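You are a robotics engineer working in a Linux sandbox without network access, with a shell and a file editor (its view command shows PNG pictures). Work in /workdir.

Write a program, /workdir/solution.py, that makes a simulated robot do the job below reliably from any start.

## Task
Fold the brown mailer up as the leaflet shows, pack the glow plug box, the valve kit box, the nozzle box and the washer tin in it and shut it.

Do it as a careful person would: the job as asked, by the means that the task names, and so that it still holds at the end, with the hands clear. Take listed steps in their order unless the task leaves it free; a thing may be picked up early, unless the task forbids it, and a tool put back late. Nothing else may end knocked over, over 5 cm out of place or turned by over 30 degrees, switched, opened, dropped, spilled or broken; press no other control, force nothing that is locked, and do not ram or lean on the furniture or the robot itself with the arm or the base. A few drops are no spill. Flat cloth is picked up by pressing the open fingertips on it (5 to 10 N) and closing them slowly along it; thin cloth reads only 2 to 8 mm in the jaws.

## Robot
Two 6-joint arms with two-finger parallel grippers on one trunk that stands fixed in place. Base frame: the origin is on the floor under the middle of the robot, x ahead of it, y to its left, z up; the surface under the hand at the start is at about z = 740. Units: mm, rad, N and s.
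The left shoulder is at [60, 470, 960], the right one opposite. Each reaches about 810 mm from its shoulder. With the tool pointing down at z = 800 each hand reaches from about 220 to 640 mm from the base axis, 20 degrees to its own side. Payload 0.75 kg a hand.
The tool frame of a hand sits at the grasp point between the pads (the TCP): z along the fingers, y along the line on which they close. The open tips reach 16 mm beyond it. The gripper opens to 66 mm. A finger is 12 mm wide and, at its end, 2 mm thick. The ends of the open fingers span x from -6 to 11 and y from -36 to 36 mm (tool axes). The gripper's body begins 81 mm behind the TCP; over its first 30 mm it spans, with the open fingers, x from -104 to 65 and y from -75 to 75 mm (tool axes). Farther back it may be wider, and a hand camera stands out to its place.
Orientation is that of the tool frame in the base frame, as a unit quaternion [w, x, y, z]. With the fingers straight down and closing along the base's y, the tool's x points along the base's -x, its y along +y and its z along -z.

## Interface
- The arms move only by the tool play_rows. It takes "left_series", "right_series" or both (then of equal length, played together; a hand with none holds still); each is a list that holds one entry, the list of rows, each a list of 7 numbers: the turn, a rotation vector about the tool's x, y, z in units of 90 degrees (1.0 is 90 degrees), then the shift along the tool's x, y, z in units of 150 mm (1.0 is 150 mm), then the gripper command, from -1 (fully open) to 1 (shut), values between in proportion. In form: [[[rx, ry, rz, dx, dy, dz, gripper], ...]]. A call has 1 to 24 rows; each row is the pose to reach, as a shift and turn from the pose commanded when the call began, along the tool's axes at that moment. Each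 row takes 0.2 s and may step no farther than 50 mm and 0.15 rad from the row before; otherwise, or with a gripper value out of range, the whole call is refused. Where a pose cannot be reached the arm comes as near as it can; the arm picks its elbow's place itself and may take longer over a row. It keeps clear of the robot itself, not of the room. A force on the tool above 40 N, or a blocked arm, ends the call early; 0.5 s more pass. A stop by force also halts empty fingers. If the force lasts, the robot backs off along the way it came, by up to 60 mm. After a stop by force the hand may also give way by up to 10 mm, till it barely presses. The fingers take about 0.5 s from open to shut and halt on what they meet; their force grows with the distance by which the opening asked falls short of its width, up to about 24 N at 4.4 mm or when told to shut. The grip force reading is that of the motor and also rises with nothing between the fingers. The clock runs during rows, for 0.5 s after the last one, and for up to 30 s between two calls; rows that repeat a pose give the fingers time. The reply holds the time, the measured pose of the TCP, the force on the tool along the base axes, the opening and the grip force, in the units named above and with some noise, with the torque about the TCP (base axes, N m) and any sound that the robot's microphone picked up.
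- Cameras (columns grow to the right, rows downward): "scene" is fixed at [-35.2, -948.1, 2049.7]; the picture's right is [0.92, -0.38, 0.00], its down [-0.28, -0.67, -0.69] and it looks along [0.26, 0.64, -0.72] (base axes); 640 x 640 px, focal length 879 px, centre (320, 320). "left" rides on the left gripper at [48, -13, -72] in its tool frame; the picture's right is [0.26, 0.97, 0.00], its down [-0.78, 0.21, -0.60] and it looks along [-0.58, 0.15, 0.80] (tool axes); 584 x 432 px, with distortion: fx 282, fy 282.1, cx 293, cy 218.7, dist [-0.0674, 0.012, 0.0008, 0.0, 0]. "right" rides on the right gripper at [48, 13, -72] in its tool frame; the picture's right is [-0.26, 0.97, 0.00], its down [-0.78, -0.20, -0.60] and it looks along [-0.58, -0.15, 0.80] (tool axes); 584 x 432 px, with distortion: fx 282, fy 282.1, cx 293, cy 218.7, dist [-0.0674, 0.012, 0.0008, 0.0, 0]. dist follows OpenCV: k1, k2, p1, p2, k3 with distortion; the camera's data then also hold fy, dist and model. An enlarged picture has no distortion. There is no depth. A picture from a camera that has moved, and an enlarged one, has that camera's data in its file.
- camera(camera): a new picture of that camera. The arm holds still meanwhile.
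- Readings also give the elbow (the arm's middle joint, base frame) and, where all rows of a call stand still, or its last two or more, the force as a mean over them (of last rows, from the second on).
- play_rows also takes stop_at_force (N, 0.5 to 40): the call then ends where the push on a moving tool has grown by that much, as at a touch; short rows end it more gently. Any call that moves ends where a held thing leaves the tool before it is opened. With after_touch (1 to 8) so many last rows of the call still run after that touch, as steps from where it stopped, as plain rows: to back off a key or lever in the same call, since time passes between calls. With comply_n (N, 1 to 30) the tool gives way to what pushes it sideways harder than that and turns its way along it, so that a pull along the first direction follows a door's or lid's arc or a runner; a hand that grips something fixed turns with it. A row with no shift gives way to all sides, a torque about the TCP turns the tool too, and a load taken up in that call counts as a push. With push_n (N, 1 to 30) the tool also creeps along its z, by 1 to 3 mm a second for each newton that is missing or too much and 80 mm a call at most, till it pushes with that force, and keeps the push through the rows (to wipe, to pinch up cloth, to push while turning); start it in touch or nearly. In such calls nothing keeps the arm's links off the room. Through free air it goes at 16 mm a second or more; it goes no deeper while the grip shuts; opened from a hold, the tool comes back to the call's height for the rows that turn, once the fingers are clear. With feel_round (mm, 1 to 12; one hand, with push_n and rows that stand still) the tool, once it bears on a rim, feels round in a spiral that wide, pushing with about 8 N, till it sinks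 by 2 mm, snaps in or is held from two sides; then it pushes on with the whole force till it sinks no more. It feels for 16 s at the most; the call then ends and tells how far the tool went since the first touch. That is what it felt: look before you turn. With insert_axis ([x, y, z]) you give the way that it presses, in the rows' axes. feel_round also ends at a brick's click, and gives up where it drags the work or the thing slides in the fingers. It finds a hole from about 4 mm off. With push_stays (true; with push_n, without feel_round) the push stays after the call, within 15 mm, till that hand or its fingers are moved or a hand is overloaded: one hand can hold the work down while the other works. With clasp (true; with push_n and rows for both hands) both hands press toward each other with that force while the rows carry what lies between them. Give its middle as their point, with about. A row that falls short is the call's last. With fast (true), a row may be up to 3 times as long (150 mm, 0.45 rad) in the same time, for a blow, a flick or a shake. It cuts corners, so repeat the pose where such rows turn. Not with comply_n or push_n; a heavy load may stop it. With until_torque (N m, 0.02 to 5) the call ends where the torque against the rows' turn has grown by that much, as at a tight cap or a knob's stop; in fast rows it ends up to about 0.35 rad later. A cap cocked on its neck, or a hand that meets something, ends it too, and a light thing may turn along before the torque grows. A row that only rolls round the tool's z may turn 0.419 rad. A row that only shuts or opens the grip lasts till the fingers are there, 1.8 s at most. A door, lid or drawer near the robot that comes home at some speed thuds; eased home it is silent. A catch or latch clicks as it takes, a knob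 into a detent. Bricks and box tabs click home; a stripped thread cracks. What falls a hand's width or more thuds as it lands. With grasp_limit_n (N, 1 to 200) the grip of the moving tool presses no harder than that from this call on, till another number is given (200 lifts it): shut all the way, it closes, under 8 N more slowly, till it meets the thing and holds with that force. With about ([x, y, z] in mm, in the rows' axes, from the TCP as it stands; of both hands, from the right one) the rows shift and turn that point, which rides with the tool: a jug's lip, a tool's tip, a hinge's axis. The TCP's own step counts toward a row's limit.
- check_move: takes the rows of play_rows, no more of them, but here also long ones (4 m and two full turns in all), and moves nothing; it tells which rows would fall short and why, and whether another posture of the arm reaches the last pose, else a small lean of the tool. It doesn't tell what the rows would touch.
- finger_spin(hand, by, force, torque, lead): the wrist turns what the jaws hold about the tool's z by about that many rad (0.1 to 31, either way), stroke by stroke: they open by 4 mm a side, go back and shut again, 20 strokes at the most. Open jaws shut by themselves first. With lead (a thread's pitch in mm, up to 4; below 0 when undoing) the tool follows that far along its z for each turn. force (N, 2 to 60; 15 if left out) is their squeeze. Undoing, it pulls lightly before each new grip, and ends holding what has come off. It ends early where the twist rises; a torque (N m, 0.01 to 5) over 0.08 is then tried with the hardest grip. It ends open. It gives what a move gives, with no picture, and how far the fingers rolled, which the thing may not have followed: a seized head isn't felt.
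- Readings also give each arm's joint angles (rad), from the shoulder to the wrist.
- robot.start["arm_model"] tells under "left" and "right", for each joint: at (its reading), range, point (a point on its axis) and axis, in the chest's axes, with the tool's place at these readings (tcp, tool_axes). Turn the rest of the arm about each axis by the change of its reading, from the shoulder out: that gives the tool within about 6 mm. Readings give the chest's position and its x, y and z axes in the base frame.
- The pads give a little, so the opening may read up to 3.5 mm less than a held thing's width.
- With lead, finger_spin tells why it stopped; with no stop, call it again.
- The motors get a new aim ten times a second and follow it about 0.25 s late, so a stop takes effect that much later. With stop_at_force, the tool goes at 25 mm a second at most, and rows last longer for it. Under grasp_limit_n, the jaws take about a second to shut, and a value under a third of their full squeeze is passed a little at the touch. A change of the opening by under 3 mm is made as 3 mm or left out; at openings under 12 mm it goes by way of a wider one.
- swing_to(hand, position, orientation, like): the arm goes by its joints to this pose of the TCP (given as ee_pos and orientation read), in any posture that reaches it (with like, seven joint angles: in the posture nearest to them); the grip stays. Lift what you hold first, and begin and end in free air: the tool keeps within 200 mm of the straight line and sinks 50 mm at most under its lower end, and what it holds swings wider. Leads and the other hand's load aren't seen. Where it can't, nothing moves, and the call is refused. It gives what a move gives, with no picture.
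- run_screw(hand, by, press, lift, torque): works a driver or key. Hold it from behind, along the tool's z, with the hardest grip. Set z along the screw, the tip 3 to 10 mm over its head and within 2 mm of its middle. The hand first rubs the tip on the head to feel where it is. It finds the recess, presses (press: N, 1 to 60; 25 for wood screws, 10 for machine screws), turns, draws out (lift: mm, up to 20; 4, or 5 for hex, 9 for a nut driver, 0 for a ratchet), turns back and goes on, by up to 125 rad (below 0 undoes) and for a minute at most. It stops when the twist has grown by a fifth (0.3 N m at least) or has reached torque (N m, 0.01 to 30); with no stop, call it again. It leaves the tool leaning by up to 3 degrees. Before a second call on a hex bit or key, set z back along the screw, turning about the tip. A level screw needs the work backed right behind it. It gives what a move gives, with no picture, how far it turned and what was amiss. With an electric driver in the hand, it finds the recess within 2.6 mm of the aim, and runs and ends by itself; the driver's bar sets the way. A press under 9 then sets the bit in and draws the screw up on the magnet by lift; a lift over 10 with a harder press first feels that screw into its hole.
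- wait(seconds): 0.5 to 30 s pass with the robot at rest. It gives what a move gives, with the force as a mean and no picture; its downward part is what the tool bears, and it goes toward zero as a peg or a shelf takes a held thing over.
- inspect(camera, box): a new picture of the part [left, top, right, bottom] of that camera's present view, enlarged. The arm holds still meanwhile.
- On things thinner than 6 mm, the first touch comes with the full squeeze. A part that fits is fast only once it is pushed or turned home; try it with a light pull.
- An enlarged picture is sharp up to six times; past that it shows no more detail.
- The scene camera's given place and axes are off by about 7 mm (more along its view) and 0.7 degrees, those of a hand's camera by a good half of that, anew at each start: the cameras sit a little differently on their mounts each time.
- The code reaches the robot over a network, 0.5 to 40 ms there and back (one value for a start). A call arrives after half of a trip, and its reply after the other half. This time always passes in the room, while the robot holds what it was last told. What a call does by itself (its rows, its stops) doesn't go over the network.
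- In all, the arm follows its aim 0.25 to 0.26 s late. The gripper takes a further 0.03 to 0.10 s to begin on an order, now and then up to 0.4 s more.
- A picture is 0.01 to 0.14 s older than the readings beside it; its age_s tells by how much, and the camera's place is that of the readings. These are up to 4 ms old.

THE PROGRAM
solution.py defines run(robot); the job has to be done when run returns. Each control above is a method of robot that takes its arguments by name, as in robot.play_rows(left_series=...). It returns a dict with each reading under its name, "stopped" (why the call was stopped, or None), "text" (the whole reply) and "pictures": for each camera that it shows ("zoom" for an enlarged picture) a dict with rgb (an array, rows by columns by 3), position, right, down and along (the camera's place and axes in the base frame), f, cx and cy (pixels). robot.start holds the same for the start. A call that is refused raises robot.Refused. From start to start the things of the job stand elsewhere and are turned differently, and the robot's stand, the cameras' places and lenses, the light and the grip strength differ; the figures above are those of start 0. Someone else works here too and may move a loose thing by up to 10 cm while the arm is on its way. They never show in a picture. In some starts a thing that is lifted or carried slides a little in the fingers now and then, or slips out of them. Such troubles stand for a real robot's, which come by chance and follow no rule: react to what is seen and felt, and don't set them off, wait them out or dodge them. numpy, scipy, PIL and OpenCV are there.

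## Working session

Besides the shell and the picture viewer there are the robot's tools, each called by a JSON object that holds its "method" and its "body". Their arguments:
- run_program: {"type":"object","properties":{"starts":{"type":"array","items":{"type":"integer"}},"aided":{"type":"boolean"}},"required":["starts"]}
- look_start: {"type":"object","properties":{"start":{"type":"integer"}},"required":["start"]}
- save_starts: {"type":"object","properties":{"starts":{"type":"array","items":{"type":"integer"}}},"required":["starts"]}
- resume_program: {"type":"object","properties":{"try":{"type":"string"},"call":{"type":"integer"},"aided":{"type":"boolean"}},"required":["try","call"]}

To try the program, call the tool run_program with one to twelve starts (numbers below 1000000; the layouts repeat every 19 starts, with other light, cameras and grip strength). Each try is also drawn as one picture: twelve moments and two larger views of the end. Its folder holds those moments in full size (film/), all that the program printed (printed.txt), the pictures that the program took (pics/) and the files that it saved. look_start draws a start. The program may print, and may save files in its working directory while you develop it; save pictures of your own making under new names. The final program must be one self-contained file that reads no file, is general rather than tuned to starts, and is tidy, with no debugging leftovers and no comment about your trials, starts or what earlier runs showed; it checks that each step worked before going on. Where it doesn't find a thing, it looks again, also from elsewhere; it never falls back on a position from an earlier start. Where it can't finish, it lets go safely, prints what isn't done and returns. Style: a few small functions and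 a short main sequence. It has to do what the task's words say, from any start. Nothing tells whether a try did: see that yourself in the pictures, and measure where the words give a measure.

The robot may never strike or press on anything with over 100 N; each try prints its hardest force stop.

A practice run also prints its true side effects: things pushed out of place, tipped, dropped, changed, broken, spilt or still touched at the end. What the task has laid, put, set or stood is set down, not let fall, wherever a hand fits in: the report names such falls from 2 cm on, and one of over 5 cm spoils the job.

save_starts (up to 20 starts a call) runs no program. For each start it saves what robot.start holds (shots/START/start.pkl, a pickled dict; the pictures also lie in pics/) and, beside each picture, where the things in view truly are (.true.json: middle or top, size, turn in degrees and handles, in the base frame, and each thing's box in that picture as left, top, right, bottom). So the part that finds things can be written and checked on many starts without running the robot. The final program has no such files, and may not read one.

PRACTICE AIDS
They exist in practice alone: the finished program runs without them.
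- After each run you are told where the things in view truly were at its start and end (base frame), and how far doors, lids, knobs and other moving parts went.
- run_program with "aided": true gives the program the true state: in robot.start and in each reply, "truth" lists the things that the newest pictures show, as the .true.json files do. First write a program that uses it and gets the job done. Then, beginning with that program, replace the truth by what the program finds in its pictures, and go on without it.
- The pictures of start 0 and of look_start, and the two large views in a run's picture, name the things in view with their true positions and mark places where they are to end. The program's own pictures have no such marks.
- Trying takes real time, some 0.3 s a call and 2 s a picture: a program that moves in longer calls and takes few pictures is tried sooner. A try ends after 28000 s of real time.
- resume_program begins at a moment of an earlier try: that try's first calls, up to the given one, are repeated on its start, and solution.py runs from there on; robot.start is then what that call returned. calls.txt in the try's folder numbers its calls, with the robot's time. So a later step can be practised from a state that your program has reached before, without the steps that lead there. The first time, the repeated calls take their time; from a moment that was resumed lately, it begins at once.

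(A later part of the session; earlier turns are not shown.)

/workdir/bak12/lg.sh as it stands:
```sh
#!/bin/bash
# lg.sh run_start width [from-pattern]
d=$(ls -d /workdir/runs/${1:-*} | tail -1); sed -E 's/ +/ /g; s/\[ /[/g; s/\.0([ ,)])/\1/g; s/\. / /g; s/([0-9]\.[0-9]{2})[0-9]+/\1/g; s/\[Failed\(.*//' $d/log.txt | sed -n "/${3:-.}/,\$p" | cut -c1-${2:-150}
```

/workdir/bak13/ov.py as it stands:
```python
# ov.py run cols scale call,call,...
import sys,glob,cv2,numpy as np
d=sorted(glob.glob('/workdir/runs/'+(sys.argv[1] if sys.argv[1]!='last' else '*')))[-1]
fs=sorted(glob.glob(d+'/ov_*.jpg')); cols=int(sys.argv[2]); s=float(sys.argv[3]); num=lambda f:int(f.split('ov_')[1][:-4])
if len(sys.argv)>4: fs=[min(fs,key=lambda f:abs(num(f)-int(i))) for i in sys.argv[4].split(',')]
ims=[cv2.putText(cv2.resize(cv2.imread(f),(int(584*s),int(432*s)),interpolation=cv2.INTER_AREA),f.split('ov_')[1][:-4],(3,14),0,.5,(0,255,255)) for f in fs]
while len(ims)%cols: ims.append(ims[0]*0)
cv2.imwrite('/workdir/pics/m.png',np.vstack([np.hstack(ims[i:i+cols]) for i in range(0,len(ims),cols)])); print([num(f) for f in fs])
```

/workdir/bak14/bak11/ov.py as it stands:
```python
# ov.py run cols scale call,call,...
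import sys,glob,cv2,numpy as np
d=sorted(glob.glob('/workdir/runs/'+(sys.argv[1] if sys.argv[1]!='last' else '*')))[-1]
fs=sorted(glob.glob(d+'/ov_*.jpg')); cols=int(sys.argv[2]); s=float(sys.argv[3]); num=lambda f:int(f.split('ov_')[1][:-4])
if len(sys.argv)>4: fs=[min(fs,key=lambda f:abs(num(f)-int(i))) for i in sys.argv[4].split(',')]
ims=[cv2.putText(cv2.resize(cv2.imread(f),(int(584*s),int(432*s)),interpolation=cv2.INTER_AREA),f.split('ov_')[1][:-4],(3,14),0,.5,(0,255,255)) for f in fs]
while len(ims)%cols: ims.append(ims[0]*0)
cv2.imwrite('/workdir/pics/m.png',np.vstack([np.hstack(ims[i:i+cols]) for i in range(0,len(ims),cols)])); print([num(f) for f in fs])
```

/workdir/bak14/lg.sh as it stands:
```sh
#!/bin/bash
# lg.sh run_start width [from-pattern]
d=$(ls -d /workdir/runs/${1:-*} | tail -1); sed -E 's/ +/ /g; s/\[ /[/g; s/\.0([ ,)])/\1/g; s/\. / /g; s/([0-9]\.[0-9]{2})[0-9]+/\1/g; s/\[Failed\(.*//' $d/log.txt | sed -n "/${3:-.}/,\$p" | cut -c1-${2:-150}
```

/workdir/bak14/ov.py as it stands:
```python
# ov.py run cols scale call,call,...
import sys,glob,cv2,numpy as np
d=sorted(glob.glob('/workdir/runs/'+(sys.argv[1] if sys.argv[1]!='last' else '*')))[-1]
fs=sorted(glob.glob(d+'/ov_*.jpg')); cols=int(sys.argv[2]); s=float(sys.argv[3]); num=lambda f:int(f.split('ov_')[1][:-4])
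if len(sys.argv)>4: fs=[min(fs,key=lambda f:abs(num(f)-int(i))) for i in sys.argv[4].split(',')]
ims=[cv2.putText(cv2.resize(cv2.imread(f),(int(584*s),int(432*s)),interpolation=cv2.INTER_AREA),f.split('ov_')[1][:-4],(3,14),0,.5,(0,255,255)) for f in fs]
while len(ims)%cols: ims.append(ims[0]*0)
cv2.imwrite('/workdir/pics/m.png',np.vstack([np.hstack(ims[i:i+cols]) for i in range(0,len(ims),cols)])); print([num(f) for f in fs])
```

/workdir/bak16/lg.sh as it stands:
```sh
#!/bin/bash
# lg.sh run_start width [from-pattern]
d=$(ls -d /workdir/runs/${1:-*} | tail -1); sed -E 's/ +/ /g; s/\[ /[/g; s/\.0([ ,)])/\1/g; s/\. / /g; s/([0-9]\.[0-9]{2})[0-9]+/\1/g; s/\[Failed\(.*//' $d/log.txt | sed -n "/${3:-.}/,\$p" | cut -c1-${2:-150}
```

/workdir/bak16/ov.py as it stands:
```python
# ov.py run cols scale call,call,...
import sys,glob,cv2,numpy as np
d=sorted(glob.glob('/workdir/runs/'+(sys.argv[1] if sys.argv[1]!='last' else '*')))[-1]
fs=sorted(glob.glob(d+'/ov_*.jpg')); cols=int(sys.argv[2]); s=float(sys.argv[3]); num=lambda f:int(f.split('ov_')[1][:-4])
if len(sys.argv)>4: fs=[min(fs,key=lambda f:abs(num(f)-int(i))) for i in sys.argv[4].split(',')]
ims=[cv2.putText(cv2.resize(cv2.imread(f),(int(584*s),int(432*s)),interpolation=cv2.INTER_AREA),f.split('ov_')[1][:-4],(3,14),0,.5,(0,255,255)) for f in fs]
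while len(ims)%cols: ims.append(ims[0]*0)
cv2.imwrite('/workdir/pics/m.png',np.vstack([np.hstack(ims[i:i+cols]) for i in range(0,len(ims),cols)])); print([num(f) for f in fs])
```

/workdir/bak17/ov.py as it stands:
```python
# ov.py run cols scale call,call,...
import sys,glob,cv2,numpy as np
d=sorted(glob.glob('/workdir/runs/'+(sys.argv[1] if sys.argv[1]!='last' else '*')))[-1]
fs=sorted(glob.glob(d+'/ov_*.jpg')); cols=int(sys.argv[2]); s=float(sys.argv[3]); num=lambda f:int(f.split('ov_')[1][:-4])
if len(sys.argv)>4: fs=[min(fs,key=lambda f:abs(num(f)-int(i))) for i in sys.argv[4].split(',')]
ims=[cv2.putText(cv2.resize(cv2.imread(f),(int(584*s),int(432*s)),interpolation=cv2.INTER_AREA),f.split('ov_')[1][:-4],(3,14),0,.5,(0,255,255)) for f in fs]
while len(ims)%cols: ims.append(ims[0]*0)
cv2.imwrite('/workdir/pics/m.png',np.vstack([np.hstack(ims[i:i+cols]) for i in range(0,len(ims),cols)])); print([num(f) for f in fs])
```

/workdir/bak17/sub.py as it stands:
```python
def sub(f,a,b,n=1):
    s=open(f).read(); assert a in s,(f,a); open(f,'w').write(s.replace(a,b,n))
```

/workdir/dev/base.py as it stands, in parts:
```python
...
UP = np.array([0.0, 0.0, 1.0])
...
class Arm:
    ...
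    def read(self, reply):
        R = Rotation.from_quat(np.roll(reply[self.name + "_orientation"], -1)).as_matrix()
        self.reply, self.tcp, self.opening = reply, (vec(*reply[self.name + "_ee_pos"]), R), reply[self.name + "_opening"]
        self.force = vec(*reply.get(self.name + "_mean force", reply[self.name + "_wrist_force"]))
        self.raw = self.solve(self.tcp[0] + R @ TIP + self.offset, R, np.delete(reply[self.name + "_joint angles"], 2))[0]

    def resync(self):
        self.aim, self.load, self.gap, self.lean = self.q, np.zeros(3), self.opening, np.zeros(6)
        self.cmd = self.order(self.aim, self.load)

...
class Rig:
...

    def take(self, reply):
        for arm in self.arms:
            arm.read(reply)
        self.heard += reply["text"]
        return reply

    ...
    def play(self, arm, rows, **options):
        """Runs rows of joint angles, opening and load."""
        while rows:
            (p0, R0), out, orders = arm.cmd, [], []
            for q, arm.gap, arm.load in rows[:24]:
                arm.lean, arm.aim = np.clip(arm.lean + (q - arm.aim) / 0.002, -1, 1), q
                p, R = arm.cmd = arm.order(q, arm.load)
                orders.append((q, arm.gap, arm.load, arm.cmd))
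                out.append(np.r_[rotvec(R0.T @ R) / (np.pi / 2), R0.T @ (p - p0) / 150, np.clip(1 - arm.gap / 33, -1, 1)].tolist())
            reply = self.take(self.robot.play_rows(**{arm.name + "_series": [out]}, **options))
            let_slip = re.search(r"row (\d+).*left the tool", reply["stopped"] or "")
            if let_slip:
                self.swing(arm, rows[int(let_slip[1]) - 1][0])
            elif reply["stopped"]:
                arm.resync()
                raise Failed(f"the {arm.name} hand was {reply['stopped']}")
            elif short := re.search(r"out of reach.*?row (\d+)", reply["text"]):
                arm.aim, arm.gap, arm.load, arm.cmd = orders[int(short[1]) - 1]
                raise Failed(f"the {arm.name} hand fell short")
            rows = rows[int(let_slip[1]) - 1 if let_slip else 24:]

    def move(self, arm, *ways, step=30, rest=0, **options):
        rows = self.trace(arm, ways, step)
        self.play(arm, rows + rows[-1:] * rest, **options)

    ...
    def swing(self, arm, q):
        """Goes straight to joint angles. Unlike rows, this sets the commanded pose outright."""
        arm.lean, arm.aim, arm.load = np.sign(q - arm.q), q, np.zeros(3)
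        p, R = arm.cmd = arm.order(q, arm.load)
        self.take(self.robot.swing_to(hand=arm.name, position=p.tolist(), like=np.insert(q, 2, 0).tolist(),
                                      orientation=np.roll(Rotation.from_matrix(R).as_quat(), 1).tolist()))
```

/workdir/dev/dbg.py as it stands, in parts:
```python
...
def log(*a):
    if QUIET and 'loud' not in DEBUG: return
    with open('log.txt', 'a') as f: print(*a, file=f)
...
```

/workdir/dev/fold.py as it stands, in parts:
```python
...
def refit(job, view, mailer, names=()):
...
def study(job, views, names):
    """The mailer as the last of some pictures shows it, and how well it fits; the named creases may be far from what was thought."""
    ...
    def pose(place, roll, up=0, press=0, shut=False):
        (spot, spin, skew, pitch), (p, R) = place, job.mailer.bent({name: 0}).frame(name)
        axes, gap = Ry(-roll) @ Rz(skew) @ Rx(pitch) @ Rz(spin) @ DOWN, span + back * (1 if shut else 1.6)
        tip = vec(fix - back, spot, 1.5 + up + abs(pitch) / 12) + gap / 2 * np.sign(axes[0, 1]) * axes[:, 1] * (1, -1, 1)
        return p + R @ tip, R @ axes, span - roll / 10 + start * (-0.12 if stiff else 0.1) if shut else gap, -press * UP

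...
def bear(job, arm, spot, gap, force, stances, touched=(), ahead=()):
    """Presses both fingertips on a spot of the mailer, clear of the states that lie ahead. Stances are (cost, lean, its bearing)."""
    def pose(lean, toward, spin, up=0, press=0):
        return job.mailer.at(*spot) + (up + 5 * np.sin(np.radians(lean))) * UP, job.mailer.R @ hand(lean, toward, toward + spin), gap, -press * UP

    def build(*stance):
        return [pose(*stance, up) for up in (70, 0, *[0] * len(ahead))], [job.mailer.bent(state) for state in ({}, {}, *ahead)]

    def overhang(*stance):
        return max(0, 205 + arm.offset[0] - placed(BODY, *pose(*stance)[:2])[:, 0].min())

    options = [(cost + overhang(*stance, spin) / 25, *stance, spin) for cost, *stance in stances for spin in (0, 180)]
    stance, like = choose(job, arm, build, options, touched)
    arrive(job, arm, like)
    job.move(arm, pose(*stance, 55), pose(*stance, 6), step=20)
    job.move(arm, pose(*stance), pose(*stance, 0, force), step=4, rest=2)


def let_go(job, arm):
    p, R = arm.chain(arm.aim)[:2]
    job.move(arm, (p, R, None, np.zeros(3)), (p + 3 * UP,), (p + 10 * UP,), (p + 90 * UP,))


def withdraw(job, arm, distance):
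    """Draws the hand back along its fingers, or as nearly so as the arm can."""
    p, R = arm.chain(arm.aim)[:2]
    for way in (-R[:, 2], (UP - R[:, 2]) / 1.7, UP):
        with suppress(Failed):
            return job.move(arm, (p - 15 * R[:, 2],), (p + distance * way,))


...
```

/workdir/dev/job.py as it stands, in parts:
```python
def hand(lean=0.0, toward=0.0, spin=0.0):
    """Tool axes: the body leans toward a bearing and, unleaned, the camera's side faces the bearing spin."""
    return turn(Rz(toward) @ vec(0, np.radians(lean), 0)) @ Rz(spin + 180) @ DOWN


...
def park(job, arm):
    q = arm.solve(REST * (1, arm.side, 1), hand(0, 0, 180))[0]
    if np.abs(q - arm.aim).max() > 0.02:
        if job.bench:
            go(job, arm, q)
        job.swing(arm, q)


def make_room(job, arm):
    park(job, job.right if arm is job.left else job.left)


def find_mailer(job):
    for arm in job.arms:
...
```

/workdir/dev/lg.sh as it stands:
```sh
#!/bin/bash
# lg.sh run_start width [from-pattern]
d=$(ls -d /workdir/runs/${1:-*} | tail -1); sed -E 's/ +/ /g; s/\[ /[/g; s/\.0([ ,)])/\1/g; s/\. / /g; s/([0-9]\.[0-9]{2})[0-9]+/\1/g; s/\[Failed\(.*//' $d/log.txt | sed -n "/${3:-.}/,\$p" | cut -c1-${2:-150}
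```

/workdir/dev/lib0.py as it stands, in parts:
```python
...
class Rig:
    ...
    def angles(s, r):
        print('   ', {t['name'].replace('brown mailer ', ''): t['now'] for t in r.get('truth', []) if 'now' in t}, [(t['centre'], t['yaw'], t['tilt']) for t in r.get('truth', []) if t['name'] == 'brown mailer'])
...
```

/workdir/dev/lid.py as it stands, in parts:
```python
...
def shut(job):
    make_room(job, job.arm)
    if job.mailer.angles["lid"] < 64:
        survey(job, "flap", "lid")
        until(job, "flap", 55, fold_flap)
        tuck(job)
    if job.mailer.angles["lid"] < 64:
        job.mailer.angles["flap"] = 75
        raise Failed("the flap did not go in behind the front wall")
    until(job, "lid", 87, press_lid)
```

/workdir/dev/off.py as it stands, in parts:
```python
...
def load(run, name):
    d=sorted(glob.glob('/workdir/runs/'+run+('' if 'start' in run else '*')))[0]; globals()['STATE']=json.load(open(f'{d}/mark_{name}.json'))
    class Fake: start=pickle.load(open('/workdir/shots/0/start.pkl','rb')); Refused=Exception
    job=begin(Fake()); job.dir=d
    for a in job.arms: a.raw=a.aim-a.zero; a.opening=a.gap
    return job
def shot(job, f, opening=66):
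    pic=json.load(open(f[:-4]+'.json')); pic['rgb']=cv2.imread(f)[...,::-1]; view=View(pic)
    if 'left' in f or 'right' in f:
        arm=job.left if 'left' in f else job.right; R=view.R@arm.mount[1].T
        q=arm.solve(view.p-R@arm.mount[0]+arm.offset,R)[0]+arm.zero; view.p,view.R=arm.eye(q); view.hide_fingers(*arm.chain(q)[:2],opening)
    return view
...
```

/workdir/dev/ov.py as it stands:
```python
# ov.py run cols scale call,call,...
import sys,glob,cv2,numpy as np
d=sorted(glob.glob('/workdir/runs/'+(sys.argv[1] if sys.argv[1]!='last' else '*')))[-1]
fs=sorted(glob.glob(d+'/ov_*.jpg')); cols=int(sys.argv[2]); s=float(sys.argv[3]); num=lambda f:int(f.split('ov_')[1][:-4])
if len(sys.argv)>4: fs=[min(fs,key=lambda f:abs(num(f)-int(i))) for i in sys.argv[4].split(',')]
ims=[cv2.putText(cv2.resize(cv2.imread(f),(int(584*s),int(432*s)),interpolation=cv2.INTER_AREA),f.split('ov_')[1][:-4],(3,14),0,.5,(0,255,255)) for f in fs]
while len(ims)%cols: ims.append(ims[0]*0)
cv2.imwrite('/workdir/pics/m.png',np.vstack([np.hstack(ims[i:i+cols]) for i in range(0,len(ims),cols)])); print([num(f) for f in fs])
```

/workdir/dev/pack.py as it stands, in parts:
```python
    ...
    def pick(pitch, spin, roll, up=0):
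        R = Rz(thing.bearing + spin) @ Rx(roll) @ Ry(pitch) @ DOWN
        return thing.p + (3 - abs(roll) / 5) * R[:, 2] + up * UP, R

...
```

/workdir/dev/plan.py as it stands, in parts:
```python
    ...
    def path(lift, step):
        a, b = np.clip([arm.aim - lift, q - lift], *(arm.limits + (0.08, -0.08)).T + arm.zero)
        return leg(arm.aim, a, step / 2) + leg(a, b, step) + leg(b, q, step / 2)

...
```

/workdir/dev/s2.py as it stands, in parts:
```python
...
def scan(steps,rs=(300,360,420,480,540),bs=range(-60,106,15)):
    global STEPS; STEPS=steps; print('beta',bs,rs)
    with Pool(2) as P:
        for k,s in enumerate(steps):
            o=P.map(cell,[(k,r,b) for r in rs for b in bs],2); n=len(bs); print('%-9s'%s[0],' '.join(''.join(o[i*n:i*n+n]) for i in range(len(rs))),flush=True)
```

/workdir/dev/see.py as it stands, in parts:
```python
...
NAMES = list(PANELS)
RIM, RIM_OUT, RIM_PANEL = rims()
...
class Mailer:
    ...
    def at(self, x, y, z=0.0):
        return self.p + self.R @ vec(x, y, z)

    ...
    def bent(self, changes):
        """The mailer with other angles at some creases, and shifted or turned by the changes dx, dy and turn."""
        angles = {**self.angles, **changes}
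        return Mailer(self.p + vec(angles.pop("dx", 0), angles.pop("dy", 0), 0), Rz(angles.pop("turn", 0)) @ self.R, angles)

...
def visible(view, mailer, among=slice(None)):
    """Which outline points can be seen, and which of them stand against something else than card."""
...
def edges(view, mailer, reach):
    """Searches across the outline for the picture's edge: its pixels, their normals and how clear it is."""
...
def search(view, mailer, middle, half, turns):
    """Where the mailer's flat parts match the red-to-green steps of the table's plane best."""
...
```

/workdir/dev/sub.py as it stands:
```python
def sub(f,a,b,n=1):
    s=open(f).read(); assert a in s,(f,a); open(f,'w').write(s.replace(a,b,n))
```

```bash
cd /workdir/dev; cat pm.py off.py; grep "mark s9" ../runs/106_start99/log.txt; ls ../runs/106_start99/pics | grep png | tail -32 | tr '\n' ' '; grep -n camera ../runs/106_start99/calls.txt | tail -32 | awk '{printf "%s ", $1}' | sed -E 's/[0-9]+://g'; for s in 90 97 103 107 108; do echo; echo $s; ./lg.sh 106_start$s 150 'mark s11' | grep -E "^( #|gauge flap)" | sed -E 's/ (no|va|gl|wa)[xyzt]=[-0-9]+//g' | tr '\n' ';'; done
```

```text
import sys,glob,cv2,numpy as np
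d=sorted(glob.glob('/workdir/runs/'+(sys.argv[1] if sys.argv[1]!='last' else '')+'*'))[-1]
fs=sorted(glob.glob(d+'/pics/*.png')); cols=int(sys.argv[2]); s=float(sys.argv[3])
if len(sys.argv)>4: fs=[fs[int(i)] for i in sys.argv[4].split(',')] if sys.argv[4][-1].isdigit() else [f for f in fs if sys.argv[4] in f]
ims=[cv2.putText(cv2.resize(cv2.imread(f),(int(584*s),int((584 if 'zoom' in fs[0] else 432)*s)),interpolation=cv2.INTER_AREA),f.split('/')[-1][:-4],(3,14),0,.5,(0,255,255)) for f in fs]
while len(ims)%cols: ims.append(ims[0]*0)
cv2.imwrite('/workdir/pics/m.png',np.vstack([np.hstack(ims[i:i+cols]) for i in range(0,len(ims),cols)])); print(len(fs))
# offline: the program's parts with the state of a mark, and a run's pictures as views
import os; os.environ['OMP_NUM_THREADS']=os.environ['OPENBLAS_NUM_THREADS']='1'
import glob, json, pickle, sys
D='/workdir/dev/'
for f_ in ('base.py','see.py','job.py','plan.py','fold.py','sides.py','items.py','pack.py','lid.py','place.py','main.py','dbg.py'):
    if os.path.exists(D+f_): exec(compile(open(D+f_).read(),f_,'exec'))
def log(*a):
    if not QUIET or 'loud' in DEBUG: print(*a)
def load(run, name):
    d=sorted(glob.glob('/workdir/runs/'+run+('' if 'start' in run else '*')))[0]; globals()['STATE']=json.load(open(f'{d}/mark_{name}.json'))
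    class Fake: start=pickle.load(open('/workdir/shots/0/start.pkl','rb')); Refused=Exception
    job=begin(Fake()); job.dir=d
    for a in job.arms: a.raw=a.aim-a.zero; a.opening=a.gap
    return job
def shot(job, f, opening=66):
    pic=json.load(open(f[:-4]+'.json')); pic['rgb']=cv2.imread(f)[...,::-1]; view=View(pic)
    if 'left' in f or 'right' in f:
        arm=job.left if 'left' in f else job.right; R=view.R@arm.mount[1].T
        q=arm.solve(view.p-R@arm.mount[0]+arm.offset,R)[0]+arm.zero; view.p,view.R=arm.eye(q); view.hide_fingers(*arm.chain(q)[:2],opening)
    return view
def files(job, pat='*'): return [f for f in sorted(glob.glob(job.dir+'/pics/'+pat+'.png')) if '/000_' not in f]
def camera_files(job): return [f for f in sorted(glob.glob(job.dir+'/pics/*.png'),key=lambda f:int(os.path.basename(f).split('_')[0])) if '/000_' not in f]
== mark s9 512 1170.4
483_left.png 491_left.png 493_left.png 496_left.png 499_left.png 507_left.png 509_left.png 520_left.png 533_left.png 546_left.png 559_left.png 566_left.png 574_right.png 576_right.png 581_left.png 583_left.png 587_right.png 589_right.png 591_right.png 596_left.png 600_left.png 604_right.png 607_right.png 611_left.png 613_left.png 617_right.png 619_right.png 621_right.png 626_left.png 630_left.png 632_scene.png 633_zoom.png 429 432 440 442 445 447 455 457 468 480 493 505 512 520 522 526 528 532 534 536 541 545 549 551 555 557 561 563 565 570 574 576 
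90
gauge flap -3 1.2 -0.7; #724 L=-2; #725 L=9 TF=29; #726 BW=91 TF=67 x=372; #728 L=2 TF=35;gauge flap 34 0.5 35.1; #737 L=9 TF=102; #738 L=6 TF=69; #739 TF=61;gauge flap 62 1.3 60.8; #745 L=46 TF=131; #746 L=91 TF=88 x=369;
97
gauge flap 1 1 0.2; #623 BW=91 L=10 TF=32 x=371 y=218; #624 TF=66; #625 yaw=192; #626 L=1 TF=34;gauge flap 37 0.6 34.3; #634 L=10 TF=99; #635 L=7 TF=67; #636 TF=61;gauge flap 62 1.4 60.9; #646 L=44 TF=136; #647 L=91 TF=88;
103
gauge flap 1 0.9 0.7; #682 L=0; #683 BW=91 L=12 TF=31 x=381; #684 L=10 TF=65; #686 L=1 TF=34 y=212;gauge flap 33 0.6 33.8; #693 L=6 TF=106; #694 L=3 TF=74; #695 TF=64;gauge flap 64 1.1 63.8; #701 L=35 TF=137; #702 L=88 TF=91; #703 L=91 TF=88;
107
gauge flap -1 1.6 0.5; #727 L=1; #728 TF=34 L=10; #729 TF=67 x=365; #731 TF=34 L=1;gauge flap 33 0.5 34.5; #738 TF=101 L=9; #739 TF=70 L=6; #740 TF=61;gauge flap 71 4 61.0;gauge flap 63 1.8 61.0; #749 TF=137 L=48; #751 TF=88 L=91;
108
gauge flap 1 0.8 0.3; #668 BW=91 L=10 TF=33 x=381; #669 TF=66; #671 L=1 TF=34;gauge flap 35 0.8 34.4; #679 L=10 TF=95; #680 L=7 TF=64; #681 TF=58;gauge flap 58 0.6 57.8; #687 L=43 TF=134; #688 L=91 TF=88 x=378;
```

```bash
cd /workdir/dev; python3 - <<'E'
import cv2,numpy as np
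d='/workdir/runs/106_start99/pics/'
ims=[cv2.imread(d+f+'.png') for f in ('574_right','581_left','583_left','600_left')]
cv2.imwrite('/workdir/pics/m.png',np.vstack([np.hstack(ims[:2]),np.hstack(ims[2:])]))
E
./lg.sh 106_start102 150 'mark s11' | sed -n '18,32p'
```

```text
go [0 0.] 0 11
look 0.77 244 [2.5 1 0.3] 0.6
gauge flap 35 0.6 36.5
gauge lid 2 4 0.8
@699
go [0 0.] 0 10
look 0.66 205 [0.4 2.8 -1 ] 0.2
look 0.67 212 [0.4 2.7 -1 ] 0.3
gauge lid 3 0.7 0.8
choose 0.11 [0, 0, -1]
@701
go [0 0.] 0 7
look 0.89 131 [-2.1 -3.1 1.5] 0.2
 #705 L=36 TF=44 x=413 y=224 yaw=17 nox=406 noy=169 vax=379 vay=263 glx=439 gly=233 wax=398 way=215
 #706 L=26 TF=40
```

View /workdir/pics/m.png

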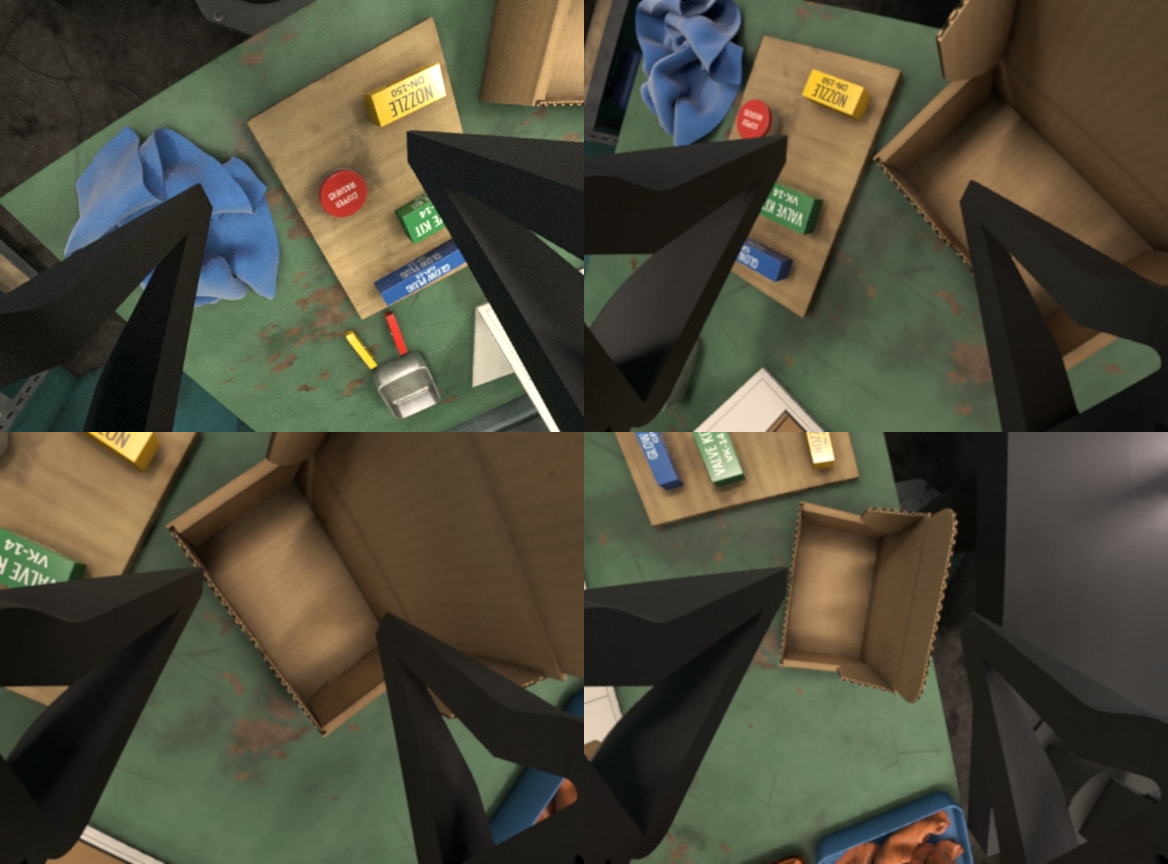

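```bash
cd /workdir/dev; cat > lp.py <<'E'
import glob,re,sys
rows=[]
for r in sys.argv[1:]:
  for d in sorted(glob.glob('/workdir/runs/'+r+'*')):
    L=open(d+'/log.txt').read().split('\n')
    for i,l in enumerate(L):
        if l.startswith('edge'):
            c=next(x for x in L[i::-1] if x.startswith('choose') and x.count(',')==4); o=re.findall(r'-?[\d.]+',c.replace('np.float64',''))
            j=next((k for k in range(i,len(L)) if L[k].startswith(('gauge','FAILED'))),None)
            if j is None or L[j].startswith('FAILED'): continue
            g=L[j].split(); seg=' '.join(L[i:j]); lk=next(x for x in L[i::-1] if x.startswith('look'))
            ro=re.search(r'rolled ([\d.]+)',seg)
            rows.append((g[-4],int(o[5]),int(o[4]),int(o[3]),d.split('start')[1],'most',round(float(o[1])),'->',g[-1],'SLIP'*('left the tool' in seg),re.sub(r' +',' ',l),ro and ro[1],lk.split()[1]))
for r in sorted(rows):
    if r[0]=='innerR' or r[1] or r[2]: print(*r)
E
python3 lp.py 104 106
```

```text
earL -16 -10 90 100 most 37 -> 0.0  edge 59.0 3.9 [-8.2 8. 26.4] 49.7 0.91
earL -16 -10 90 100 most 37 -> 0.0  edge 59.1 4.1 [-9. 10.1 27.1] 49.4 0.81
earL -16 -10 90 100 most 37 -> 0.1  edge 58.1 3.5 [-6.6 7.5 25.5] 49.4 0.93
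earL -16 -10 90 100 most 37 -> 0.1  edge 58.1 3.8 [-11. 10.5 28.6] 49.1 0.91
earL -16 -10 90 100 most 37 -> 0.1  edge 58.1 3.9 [-8.2 8.5 28. ] 45.9 0.91
earL -16 -10 90 100 most 37 -> 0.1  edge 59.8 2.7 [-9. 8.7 27.1] 47.1 0.82
earL -16 -10 90 100 most 37 -> 0.2  edge 57.5 4.0 [-9.1 7.2 27. ] 48.8 0.93
earL -16 -10 90 100 most 38 -> 0.0  edge 58.5 3.0 [-8.3 5.7 26.6] 46.5 0.95
earL -16 -10 90 100 most 38 -> 0.1  edge 59.5 3.0 [-8.4 7.8 26.4] 47.5 0.91
earL -16 0 -90 81 most 44 -> 24.2  edge 60.4 0.9 [-6.3 8.1 27.2] 54.3 0.9
earL -16 0 -90 81 most 44 -> 40.9  edge 52.4 3.0 [-5.5 8. 28.3] 40.7 0.94
front 16 0 -90 100 most 44 -> 19.2  edge 61.5 1.5 [-3.7 3.4 19. ] 54.9 0.98
front 16 0 -90 100 most 44 -> 33.3  edge 58.1 1.3 [-2.1 2.3 20.4] 49.7 0.98
front 16 0 -90 81 most 38 -> 15.4  edge 61.2 2.7 [-6.1 7.4 22.7] 57.8 0.95
front 16 0 -90 81 most 38 -> 27.2  edge 59.7 1.8 [-5.7 8.7 24.8] 54.7 0.99
front 16 10 -90 81 most 38 -> 38.6  edge 55.9 4.3 [-5.9 10.6 27.7] 45.2 0.99
innerR 8 0 -90 102 most 50 -> 0.6 SLIP edge 65.7 1.1 [-3.6 2.4 25.3] 51.9 0.97
innerR 8 0 -90 102 most 50 -> 24.4  edge 65.7 0.3 [ 1.5 0.7 21.3] 56.7 0.91
innerR 8 0 -90 103 most 46 -> 27.5  edge 62.0 0.4 [-5.2 3.6 16.9] 55.5 0.97
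innerR 8 0 -90 103 most 50 -> 6.9 SLIP edge 62.0 0.4 [ 1.2 0. 14.1] 52.1 0.95
innerR 8 0 -90 105 most 45 -> 24.1 SLIP edge 60.0 2.2 [-1.8 2.6 18.7] 55.5 1.0
innerR 8 0 -90 105 most 50 -> 14.3 SLIP edge 61.2 1.1 [-2.8 1.5 13.6] 51.3 0.94
innerR 8 0 -90 107 most 49 -> 27.0  edge 60.8 2.6 [ 0.4 1.4 20.8] 55.0 0.97
innerR 8 0 -90 107 most 50 -> 0.2  edge 63.6 2.2 [ 2. 1.8 21.3] 54.6 0.97
innerR 8 0 -90 107 most 50 -> 9.0 SLIP edge 64.0 1.0 [ 2.2 1.1 22.8] 52.3 0.97
innerR 8 0 -90 108 most 49 -> -0.0  edge 63.0 3.2 [-3.6 4.1 26. ] 54.0 0.88
innerR 8 0 -90 108 most 49 -> 21.3  edge 63.6 1.9 [-0.7 1.8 26.1] 56.4 0.94
innerR 8 0 -90 108 most 50 -> -0.3 SLIP edge 64.6 1.5 [ 0.2 1.9 22. ] 55.0 0.94
innerR 8 0 -90 90 most 45 -> 25.5  edge 60.9 1.5 [-3.3 3.3 15.7] 55.9 0.91
innerR 8 0 -90 90 most 50 -> 7.1 SLIP edge 61.7 0.9 [-5.7 4.9 18.5] 52.8 0.98
innerR 8 0 -90 91 most 50 -> 0.5  edge 60.0 0.4 [-1.4 2.1 18.1] 55.3 0.03
innerR 8 0 -90 96 most 46 -> 20.7 SLIP edge 60.7 1.7 [-2.9 3.8 21. ] 53.3 0.98
innerR 8 0 -90 96 most 50 -> 11.3 SLIP edge 61.7 1.2 [-3.3 3.7 18.9] 54.0 0.66
innerR 8 0 -90 97 most 50 -> 20.1 SLIP edge 62.2 2.3 [ 2.4 0.9 22.1] 51.4 0.97
innerR 8 0 -90 99 most 44 -> 26.0  edge 63.4 2.0 [ 1.4 2.2 23.7] 54.1 0.92
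innerR 8 0 -90 99 most 49 -> 15.1  edge 65.3 0.9 [-2.7 1.8 25.1] 51.5 0.97
innerR 8 0 -90 99 most 50 -> 0.3  edge 64.9 0.6 [ 3.1 0.7 23.4] 51.9 1.0
```

```bash
cd /workdir/dev; python3 - <<'E'
from sub import sub
# A: the other hand's command after a stop
sub('base.py', '''            let_slip = re.search(r"row (\\d+).*left the tool", reply["stopped"] or "")
            if let_slip:
                self.swing(arm, rows[int(let_slip[1]) - 1][0])
            elif reply["stopped"]:
                arm.resync()
''', '''            let_slip = re.search(r"row (\\d+).*left the tool", reply["stopped"] or "")
            if reply["stopped"]:
                other.cmd = other.tcp
            if let_slip:
                self.swing(arm, rows[int(let_slip[1]) - 1][0])
                self.play(other, [(other.aim, other.gap, other.load * share) for share in (0.3, 0.6, 0.85, 1)])
            elif reply["stopped"]:
                arm.resync()
''')
sub('base.py', '''        """Runs rows of joint angles, opening and load."""
''', '''        """Runs rows of joint angles, opening and load. A stop also ends the other hand's press, which is then taken up again."""
        other = self.other(arm)
''')
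sub('base.py', '''    def take(self, reply):''', '''    def other(self, arm):
        return self.right if arm is self.left else self.left

    def take(self, reply):''')
sub('job.py', '''def make_room(job, arm):
    park(job, job.right if arm is job.left else job.left)


''', '')
sub('plan.py', 'job.right if arm is job.left else job.left', 'job.other(arm)')
E
sed -i 's/make_room(job, arm)/park(job, job.other(arm))/; s/make_room(job, job.arm)/park(job, job.right)/' items.py pack.py lid.py; grep -n make_room *.py | head -3
grep -B3 -A12 "left the tool" ../runs/106_start97/calls.txt | head -5; ls ../runs/106_start97 | grep -v -E "^(mark|ov_)"; cat s6.py
```

```text
calls.txt
film
film.png
log.txt
pics
printed.txt
solution.py
exec(open('/workdir/dev/off.py').read())
import time, io, contextlib
from multiprocessing import Pool
survey=lambda *a:None
def log(*a):
    if not QUIET and a[0] in SHOW: print('  ',*a)
SHOW=('here','there','way') if 'v' in sys.argv else ()
def one(run):
    out=io.StringIO()
    with contextlib.redirect_stdout(out):
        job=load(run,'cal' if os.path.exists('/workdir/runs/'+run+'/mark_cal.json') else 's0'); job=Rehearsal(job,job.mailer); print(run,end=': '); ims=[]
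        for k,(task,stage,wish) in enumerate(STAGES[1:int(os.environ.get('N', 10))]):
            t=time.process_time(); job.costs=[0]; m0=job.mailer
            if k==0: draw_bench(job,'/tmp/b%s.png'%run); ims.append(cv2.imread('/tmp/b%s.png'%run))
            try: wish and arrange(job,stage,wish); moved=np.linalg.norm(job.mailer.at(99,0)-m0.at(99,0))>3; stage[0](job,*stage[1:])
            except Failed as e: print(k,'FAILED',e); break
            d=job.mailer.p-job.left.points[1]
            print('[%d %s%.1f %ds]'%(k+1,int(moved)*('(%d,%d,%d) '%(*job.mailer.p[:2],job.mailer.bearing)),max(job.costs),time.process_time()-t),end=' ')
            if k in (1,2,3,4): draw_bench(job,'/tmp/b%s.png'%run); ims.append(cv2.imread('/tmp/b%s.png'%run))
    return out.getvalue(), np.hstack([i[30:200,20:230] for i in (ims+[ims[0]*0]*5)[:5]])
if __name__=='__main__':
    runs=[os.path.basename(d) for a in sys.argv[1:] if a!='v' for d in sorted(glob.glob('/workdir/runs/'+a)) if os.path.exists(d+'/mark_cal.json') or os.path.exists(d+'/mark_s0.json')]; ims=[]
    with Pool(2) as P:
        for o,im in P.imap(one,runs): print(re.sub(' +',' ',o),flush=True); ims.append(im)
    cv2.imwrite('/workdir/pics/m.png',np.vstack(ims))
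```

```bash
cd /workdir/dev; python3 - <<'E'
from sub import sub
sub('base.py', '''            if reply["stopped"]:
                other.cmd = other.tcp
            if let_slip:
                self.swing(arm, rows[int(let_slip[1]) - 1][0])
                self.play(other, [(other.aim, other.gap, other.load * share) for share in (0.3, 0.6, 0.85, 1)])
            elif reply["stopped"]:
                arm.resync()
''', '''            if let_slip:
                press = [(other.aim, other.gap, other.load * share) for share in (0.3, 0.6, 0.8, 0.8, 0.8) if other.load.any()]
                self.swing(other, other.aim)
                self.play(other, press)
                self.swing(arm, rows[int(let_slip[1]) - 1][0])
            elif reply["stopped"]:
                self.swing(other, other.aim)
                arm.resync()
''')
sub('base.py', '''A stop also ends the other hand's press, which is then taken up again."""''', '''A stop resets the commanded pose of both hands, which is then set anew."""''')
# B: along the tool's axis
sub('fold.py', '''    def pose(lean, toward, spin, up=0, press=0):
        return job.mailer.at(*spot) + (up + 5 * np.sin(np.radians(lean))) * UP, job.mailer.R @ hand(lean, toward, toward + spin), gap, -press * UP

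    def build(*stance):
        return [pose(*stance, up) for up in (70, 0, *[0] * len(ahead))], [job.mailer.bent(state) for state in ({}, {}, *ahead)]
''', '''    def pose(lean, toward, spin, up=0, out=0, press=0):
        R = job.mailer.R @ hand(lean, toward, toward + spin)
        return job.mailer.at(*spot) + (up + 5 * np.sin(np.radians(lean))) * UP - out * R[:, 2], R, gap, -press * UP

    def build(*stance):
        return [pose(*stance, 20, 55)] + [pose(*stance)] * (1 + len(ahead)), [job.mailer.bent(state) for state in ({}, {}, *ahead)]
''')
sub('fold.py', '''    job.move(arm, pose(*stance, 55), pose(*stance, 6), step=20)
    job.move(arm, pose(*stance), pose(*stance, 0, force), step=4, rest=2)''', '''    job.move(arm, pose(*stance, 18, 40), pose(*stance, 12), pose(*stance, 6), step=20)
    job.move(arm, pose(*stance), pose(*stance, press=force), step=4, rest=2)''')
sub('fold.py', '''    job.move(arm, (p, R, None, np.zeros(3)), (p + 3 * UP,), (p + 10 * UP,), (p + 90 * UP,))
''', '''    job.move(arm, (p, R, None, np.zeros(3)), (p + 3 * UP,), (p + 10 * UP,))
    withdraw(job, arm, 80)
''')
E
cat > g1.py <<'E'
# collects (run, mark, name, picture files, truth, old estimate) for the surveys after actions
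import glob,re,os,json,sys
out=[]
for r in ('095','096','104','106'):
  for d in sorted(glob.glob('/workdir/runs/'+r+'*')):
    cams=[int(l.split()[0]) for l in open(d+'/calls.txt') if l.split()[-1] in('camera','inspect')]
    fs=[f for f in sorted(glob.glob(d+'/pics/*.png'),key=lambda f:int(os.path.basename(f).split('_')[0])) if '/000_' not in f]
    if len(cams)!=len(fs): print('mismatch',d,len(cams),len(fs)); continue
    L=open(d+'/log.txt').read().split('\n'); mark=None; cur=None
    for l in L:
        if l.startswith('@'): mark=int(l[1:])
        elif l.startswith(('choose','thread','FAILED','hover','transfer','here')): cur=None
        elif l.startswith('gauge'):
            g=l.split(); name=' '.join(g[1:-3]); f=fs[next(i for i,c in enumerate(cams) if c>mark)]
            if cur is None: cur=dict(run=os.path.basename(d),mark=mark,files=[],true={},old={}); out.append(cur)
            if f not in cur['files']: cur['files'].append(f)
            cur['true'][name]=None if g[-1]=='None' else float(g[-1]); cur['old'][name]=float(g[-3])
json.dump(out,open('/tmp/surveys.json','w')); print(len(out))
import collections
n=collections.Counter(); 
for i,s in enumerate(out):
    for k in s['true']: n[k]+=1
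    bad={k:(s['old'][k],t) for k,t in s['true'].items() if t is not None and abs(t-s['old'][k])>12}
    if bad and len(s['true'])<3: print(i,s['run'],s['mark'],len(s['files']),bad)
print(n)
E
python3 g1.py
```

```text
797
63 095_start38 52 5 {'front': (41.0, 20.2)}
64 095_start38 66 5 {'front': (35.0, 20.3)}
65 095_start38 78 5 {'front': (0.0, 20.3)}
87 095_start40 208 1 {'back': (83.0, 139.6)}
325 096_start61 302 4 {'back earL': (18.0, -4.5)}
349 096_start64 125 5 {'front': (88.0, 45.3)}
350 096_start64 142 5 {'back earL': (51.0, 37.9)}
404 104_start71 210 3 {'back': (83.0, 141.5)}
423 104_start77 162 1 {'back': (42.0, 28.9)}
519 104_start89 225 3 {'back': (82.0, 140.7)}
567 106_start102 771 4 {'flap': (52.0, 37.9)}
585 106_start103 235 4 {'back earL': (25.0, -2.8)}
615 106_start105 427 4 {'back earR': (74.0, 29.7)}
616 106_start105 455 4 {'back earR': (88.0, 29.7)}
632 106_start107 276 4 {'back earL': (14.0, -4.4)}
633 106_start107 294 4 {'back earL': (26.0, -2.5)}
723 106_start95 230 1 {'back earL': (86.0, -0.8)}
748 106_start96 472 5 {'back earR': (87.0, 1.5)}
Counter({'front': 276, 'back earL': 162, 'back': 115, 'lid': 101, 'innerL': 82, 'flap': 53, 'innerR': 51, 'wingL': 47, 'front earL': 28, 'wingR': 28, 'back earR': 26, 'front earR': 26, 'outerR': 6, 'outerL': 5, 'topL': 3})
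```

```bash
cd /workdir/dev; cat > g2.py <<'E'
exec(open('/workdir/dev/off.py').read())
import time
from multiprocessing import Pool
def log(*a): pass
def overlay(*a): pass
S=json.load(open('/tmp/surveys.json'))
AN=np.arange(-9,124,3.)
def one(i):
    s=S[i]; job=load(s['run'],str(s['mark'])); name=list(s['true'])[0]; views=[]; res=[]; prior=job.mailer.angles[name]
    for f in s['files'][:4]:
        v=shot(job,f); views.append(v); m,q=refit(job,v,job.mailer,[name])
        if q<0.45: m,q=study(job,views[-2:],[name])
        t=time.process_time(); rows=[]
        for a in AN:
            idx,uv,n,w=edges(v,m.bent({name:a}),2); cl=visible(v,m.bent({name:a}),idx)[1] if len(idx) else idx>0
            own=RIM_PANEL[idx]==NAMES.index(name)
            rows.append([len(idx),(w>.3).sum(),cl.sum(),(cl&(w>.3)).sum(),own.sum(),(own&(w>.3)).sum(),(own&cl).sum(),(own&cl&(w>.3)).sum()])
        res.append((q,m.angles[name],m.doubts[name],np.array(rows),time.process_time()-t))
        if q>0.5: job.mailer=m
    return i,name,prior,s['true'][name],res
if __name__=='__main__':
    import random; random.seed(1); pick=[]
    for i,s in enumerate(S):
        n=list(s['true'])[0]; t=s['true'][n]
        if len(s['true'])>2 or t is None or n in('lid','back'): continue
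        if abs(t-s['old'][n])>12 or random.random()<{'front':.06,'back earL':.2,'innerL':.15,'innerR':.3,'flap':.2,'wingL':.2,'wingR':.3}.get(n,.5): pick.append(i)
    print(len(pick))
    with Pool(2) as P: R=P.map(one,pick,1)
    pickle.dump(R,open('/tmp/scan.pkl','wb')); print(np.mean([r[4] for x in R for r in x[4]]))
E
time python3 g2.py
```

```text
120
0.392077774047872
real	1m10.096s
user	2m16.663s
sys	0m0.365s
```

```bash
cd /workdir/dev; cat > g3.py <<'E'
import pickle,numpy as np,collections,sys
from scipy import ndimage
R=pickle.load(open('/tmp/scan.pkl','rb')); AN=np.arange(-9,124,3.)
T=collections.defaultdict(lambda:np.zeros((2,4)))
for i,name,prior,true,res in R:
    for q,a,d,rows,t in res:
        if q<.5: continue
        near=np.flatnonzero(abs(AN-true)<6); k=near[rows[near,5].argmax()]
        T[name][0]+=rows[k,4:]; T[name][1]+=rows[abs(AN-true)>15,4:].mean(0)
for n,t in T.items(): print(n,' | '.join('clear %d %.2f, on card %d %.2f'%(c,cm/max(c,1),o-c,(om-cm)/max(o-c,1)) for o,om,c,cm in t))
def score(rows,own,base):
    n,m,c,cm=rows[:,4*own:4*own+4].T
    return ndimage.maximum_filter1d((m-cm)-base*(n-c)+2*(cm-.5*c),3)
for own in (0,1):
  for base in (.4,.5,.6):
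    ok=[];bad=[]
    for i,name,prior,true,res in R:
        for k,(q,a,d,rows,t) in enumerate(res):
            if q<.5: continue
            s=score(rows,own,base); near=abs(AN-true)<10; far=abs(AN-true)>18
            ok.append((round(s[near].max()-s[far].max(),1),name,i,k,round(q,2),int(true),int(AN[far][s[far].argmax()])))
    m=np.array([o[0] for o in ok]); print(own,base,len(m),np.percentile(m,[0,2,5,10,25,50]).round(1))
    if base==.5: print(*[' '.join(map(str,o)) for o in sorted(ok)[:16]],sep='; ')
E
python3 g3.py
```

```text
front clear 612 0.98, on card 0 0.00 | clear 542 0.03, on card 182 0.02
wingL clear 106 0.99, on card 44 0.57 | clear 104 0.09, on card 6 0.29
innerR clear 406 0.97, on card 0 0.00 | clear 361 0.29, on card 33 0.01
back earR clear 100 0.89, on card 149 0.98 | clear 98 0.49, on card 119 0.16
front earR clear 132 0.94, on card 224 0.82 | clear 98 0.81, on card 191 0.13
flap clear 719 0.66, on card 380 0.88 | clear 555 0.40, on card 339 0.46
back earL clear 631 0.98, on card 172 0.82 | clear 401 0.12, on card 452 0.08
front earL clear 92 0.82, on card 161 0.92 | clear 95 0.27, on card 82 0.07
innerL clear 406 1.00, on card 0 0.00 | clear 355 0.40, on card 17 0.07
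wingR clear 124 0.67, on card 230 0.43 | clear 154 0.11, on card 89 0.21
0 0.4 159 [-16.4  -8.3  -5.1  -0.8   6.   17.6]
0 0.5 159 [-15.5  -7.5  -5.5  -1.    5.5  18. ]
-15.5 flap 218 1 0.59 56 105; -15.5 wingR 149 0 0.53 93 42; -13.5 wingR 691 0 0.58 95 27; -7.5 back earR 615 3 0.58 29 96; -7.5 back earR 616 3 0.64 29 99; -7.5 front earR 301 2 0.66 92 9; -6.5 flap 567 0 0.56 37 72; -5.5 back earR 615 1 0.68 29 -3; -5.5 front earR 619 1 0.6 90 -3; -5.0 front 64 2 0.53 20 39; -3.5 back earR 616 2 0.65 29 -3; -3.5 front earR 690 0 0.72 95 15; -2.5 front earR 301 1 0.66 92 -3; -2.0 back earR 689 2 0.87 92 111; -1.5 back earR 553 0 0.73 91 111; -1.0 flap 567 3 0.55 37 18
0 0.6 159 [-23.8  -7.7  -5.3  -1.1   5.   17.6]
1 0.4 159 [-21.2 -15.1  -8.8  -0.2   6.   15. ]
1 0.5 159 [-23.5 -14.1  -8.5  -0.5   6.   15. ]
-23.5 wingR 149 0 0.53 93 39; -16.0 back earR 615 1 0.68 29 -6; -15.5 back earR 616 3 0.64 29 -9; -15.0 back earR 615 3 0.58 29 -9; -9.5 flap 567 0 0.56 37 66; -9.0 back earR 768 0 0.73 92 -9; -9.0 front earR 642 0 0.72 91 -9; -8.5 back earR 553 0 0.73 91 -9; -8.5 back earR 689 2 0.87 92 -9; -7.0 front earR 301 2 0.66 92 9; -6.0 flap 567 3 0.55 37 6; -6.0 front earR 214 0 0.73 91 -9; -5.5 wingR 302 0 0.67 94 51; -3.0 front earR 690 0 0.72 95 15; -0.5 back earR 616 2 0.65 29 -3; -0.5 front earR 619 1 0.6 90 -3
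1 0.6 159 [-25.8 -13.3  -8.   -0.    4.9  14. ]
```

```bash
cd /workdir/dev; python3 ov.py 106_start105 3 0.75 429,431,433,457,459,461; cp ../pics/m.png /tmp/a.png; python3 ov.py 106_start96 3 0.75 474,476,478; python3 -c "
import cv2,numpy as np
cv2.imwrite('/workdir/pics/m.png',np.vstack([cv2.imread('/tmp/a.png'),cv2.imread('/workdir/pics/m.png')]))"
```

```text
[429, 431, 433, 457, 459, 461]
[474, 476, 478]
```

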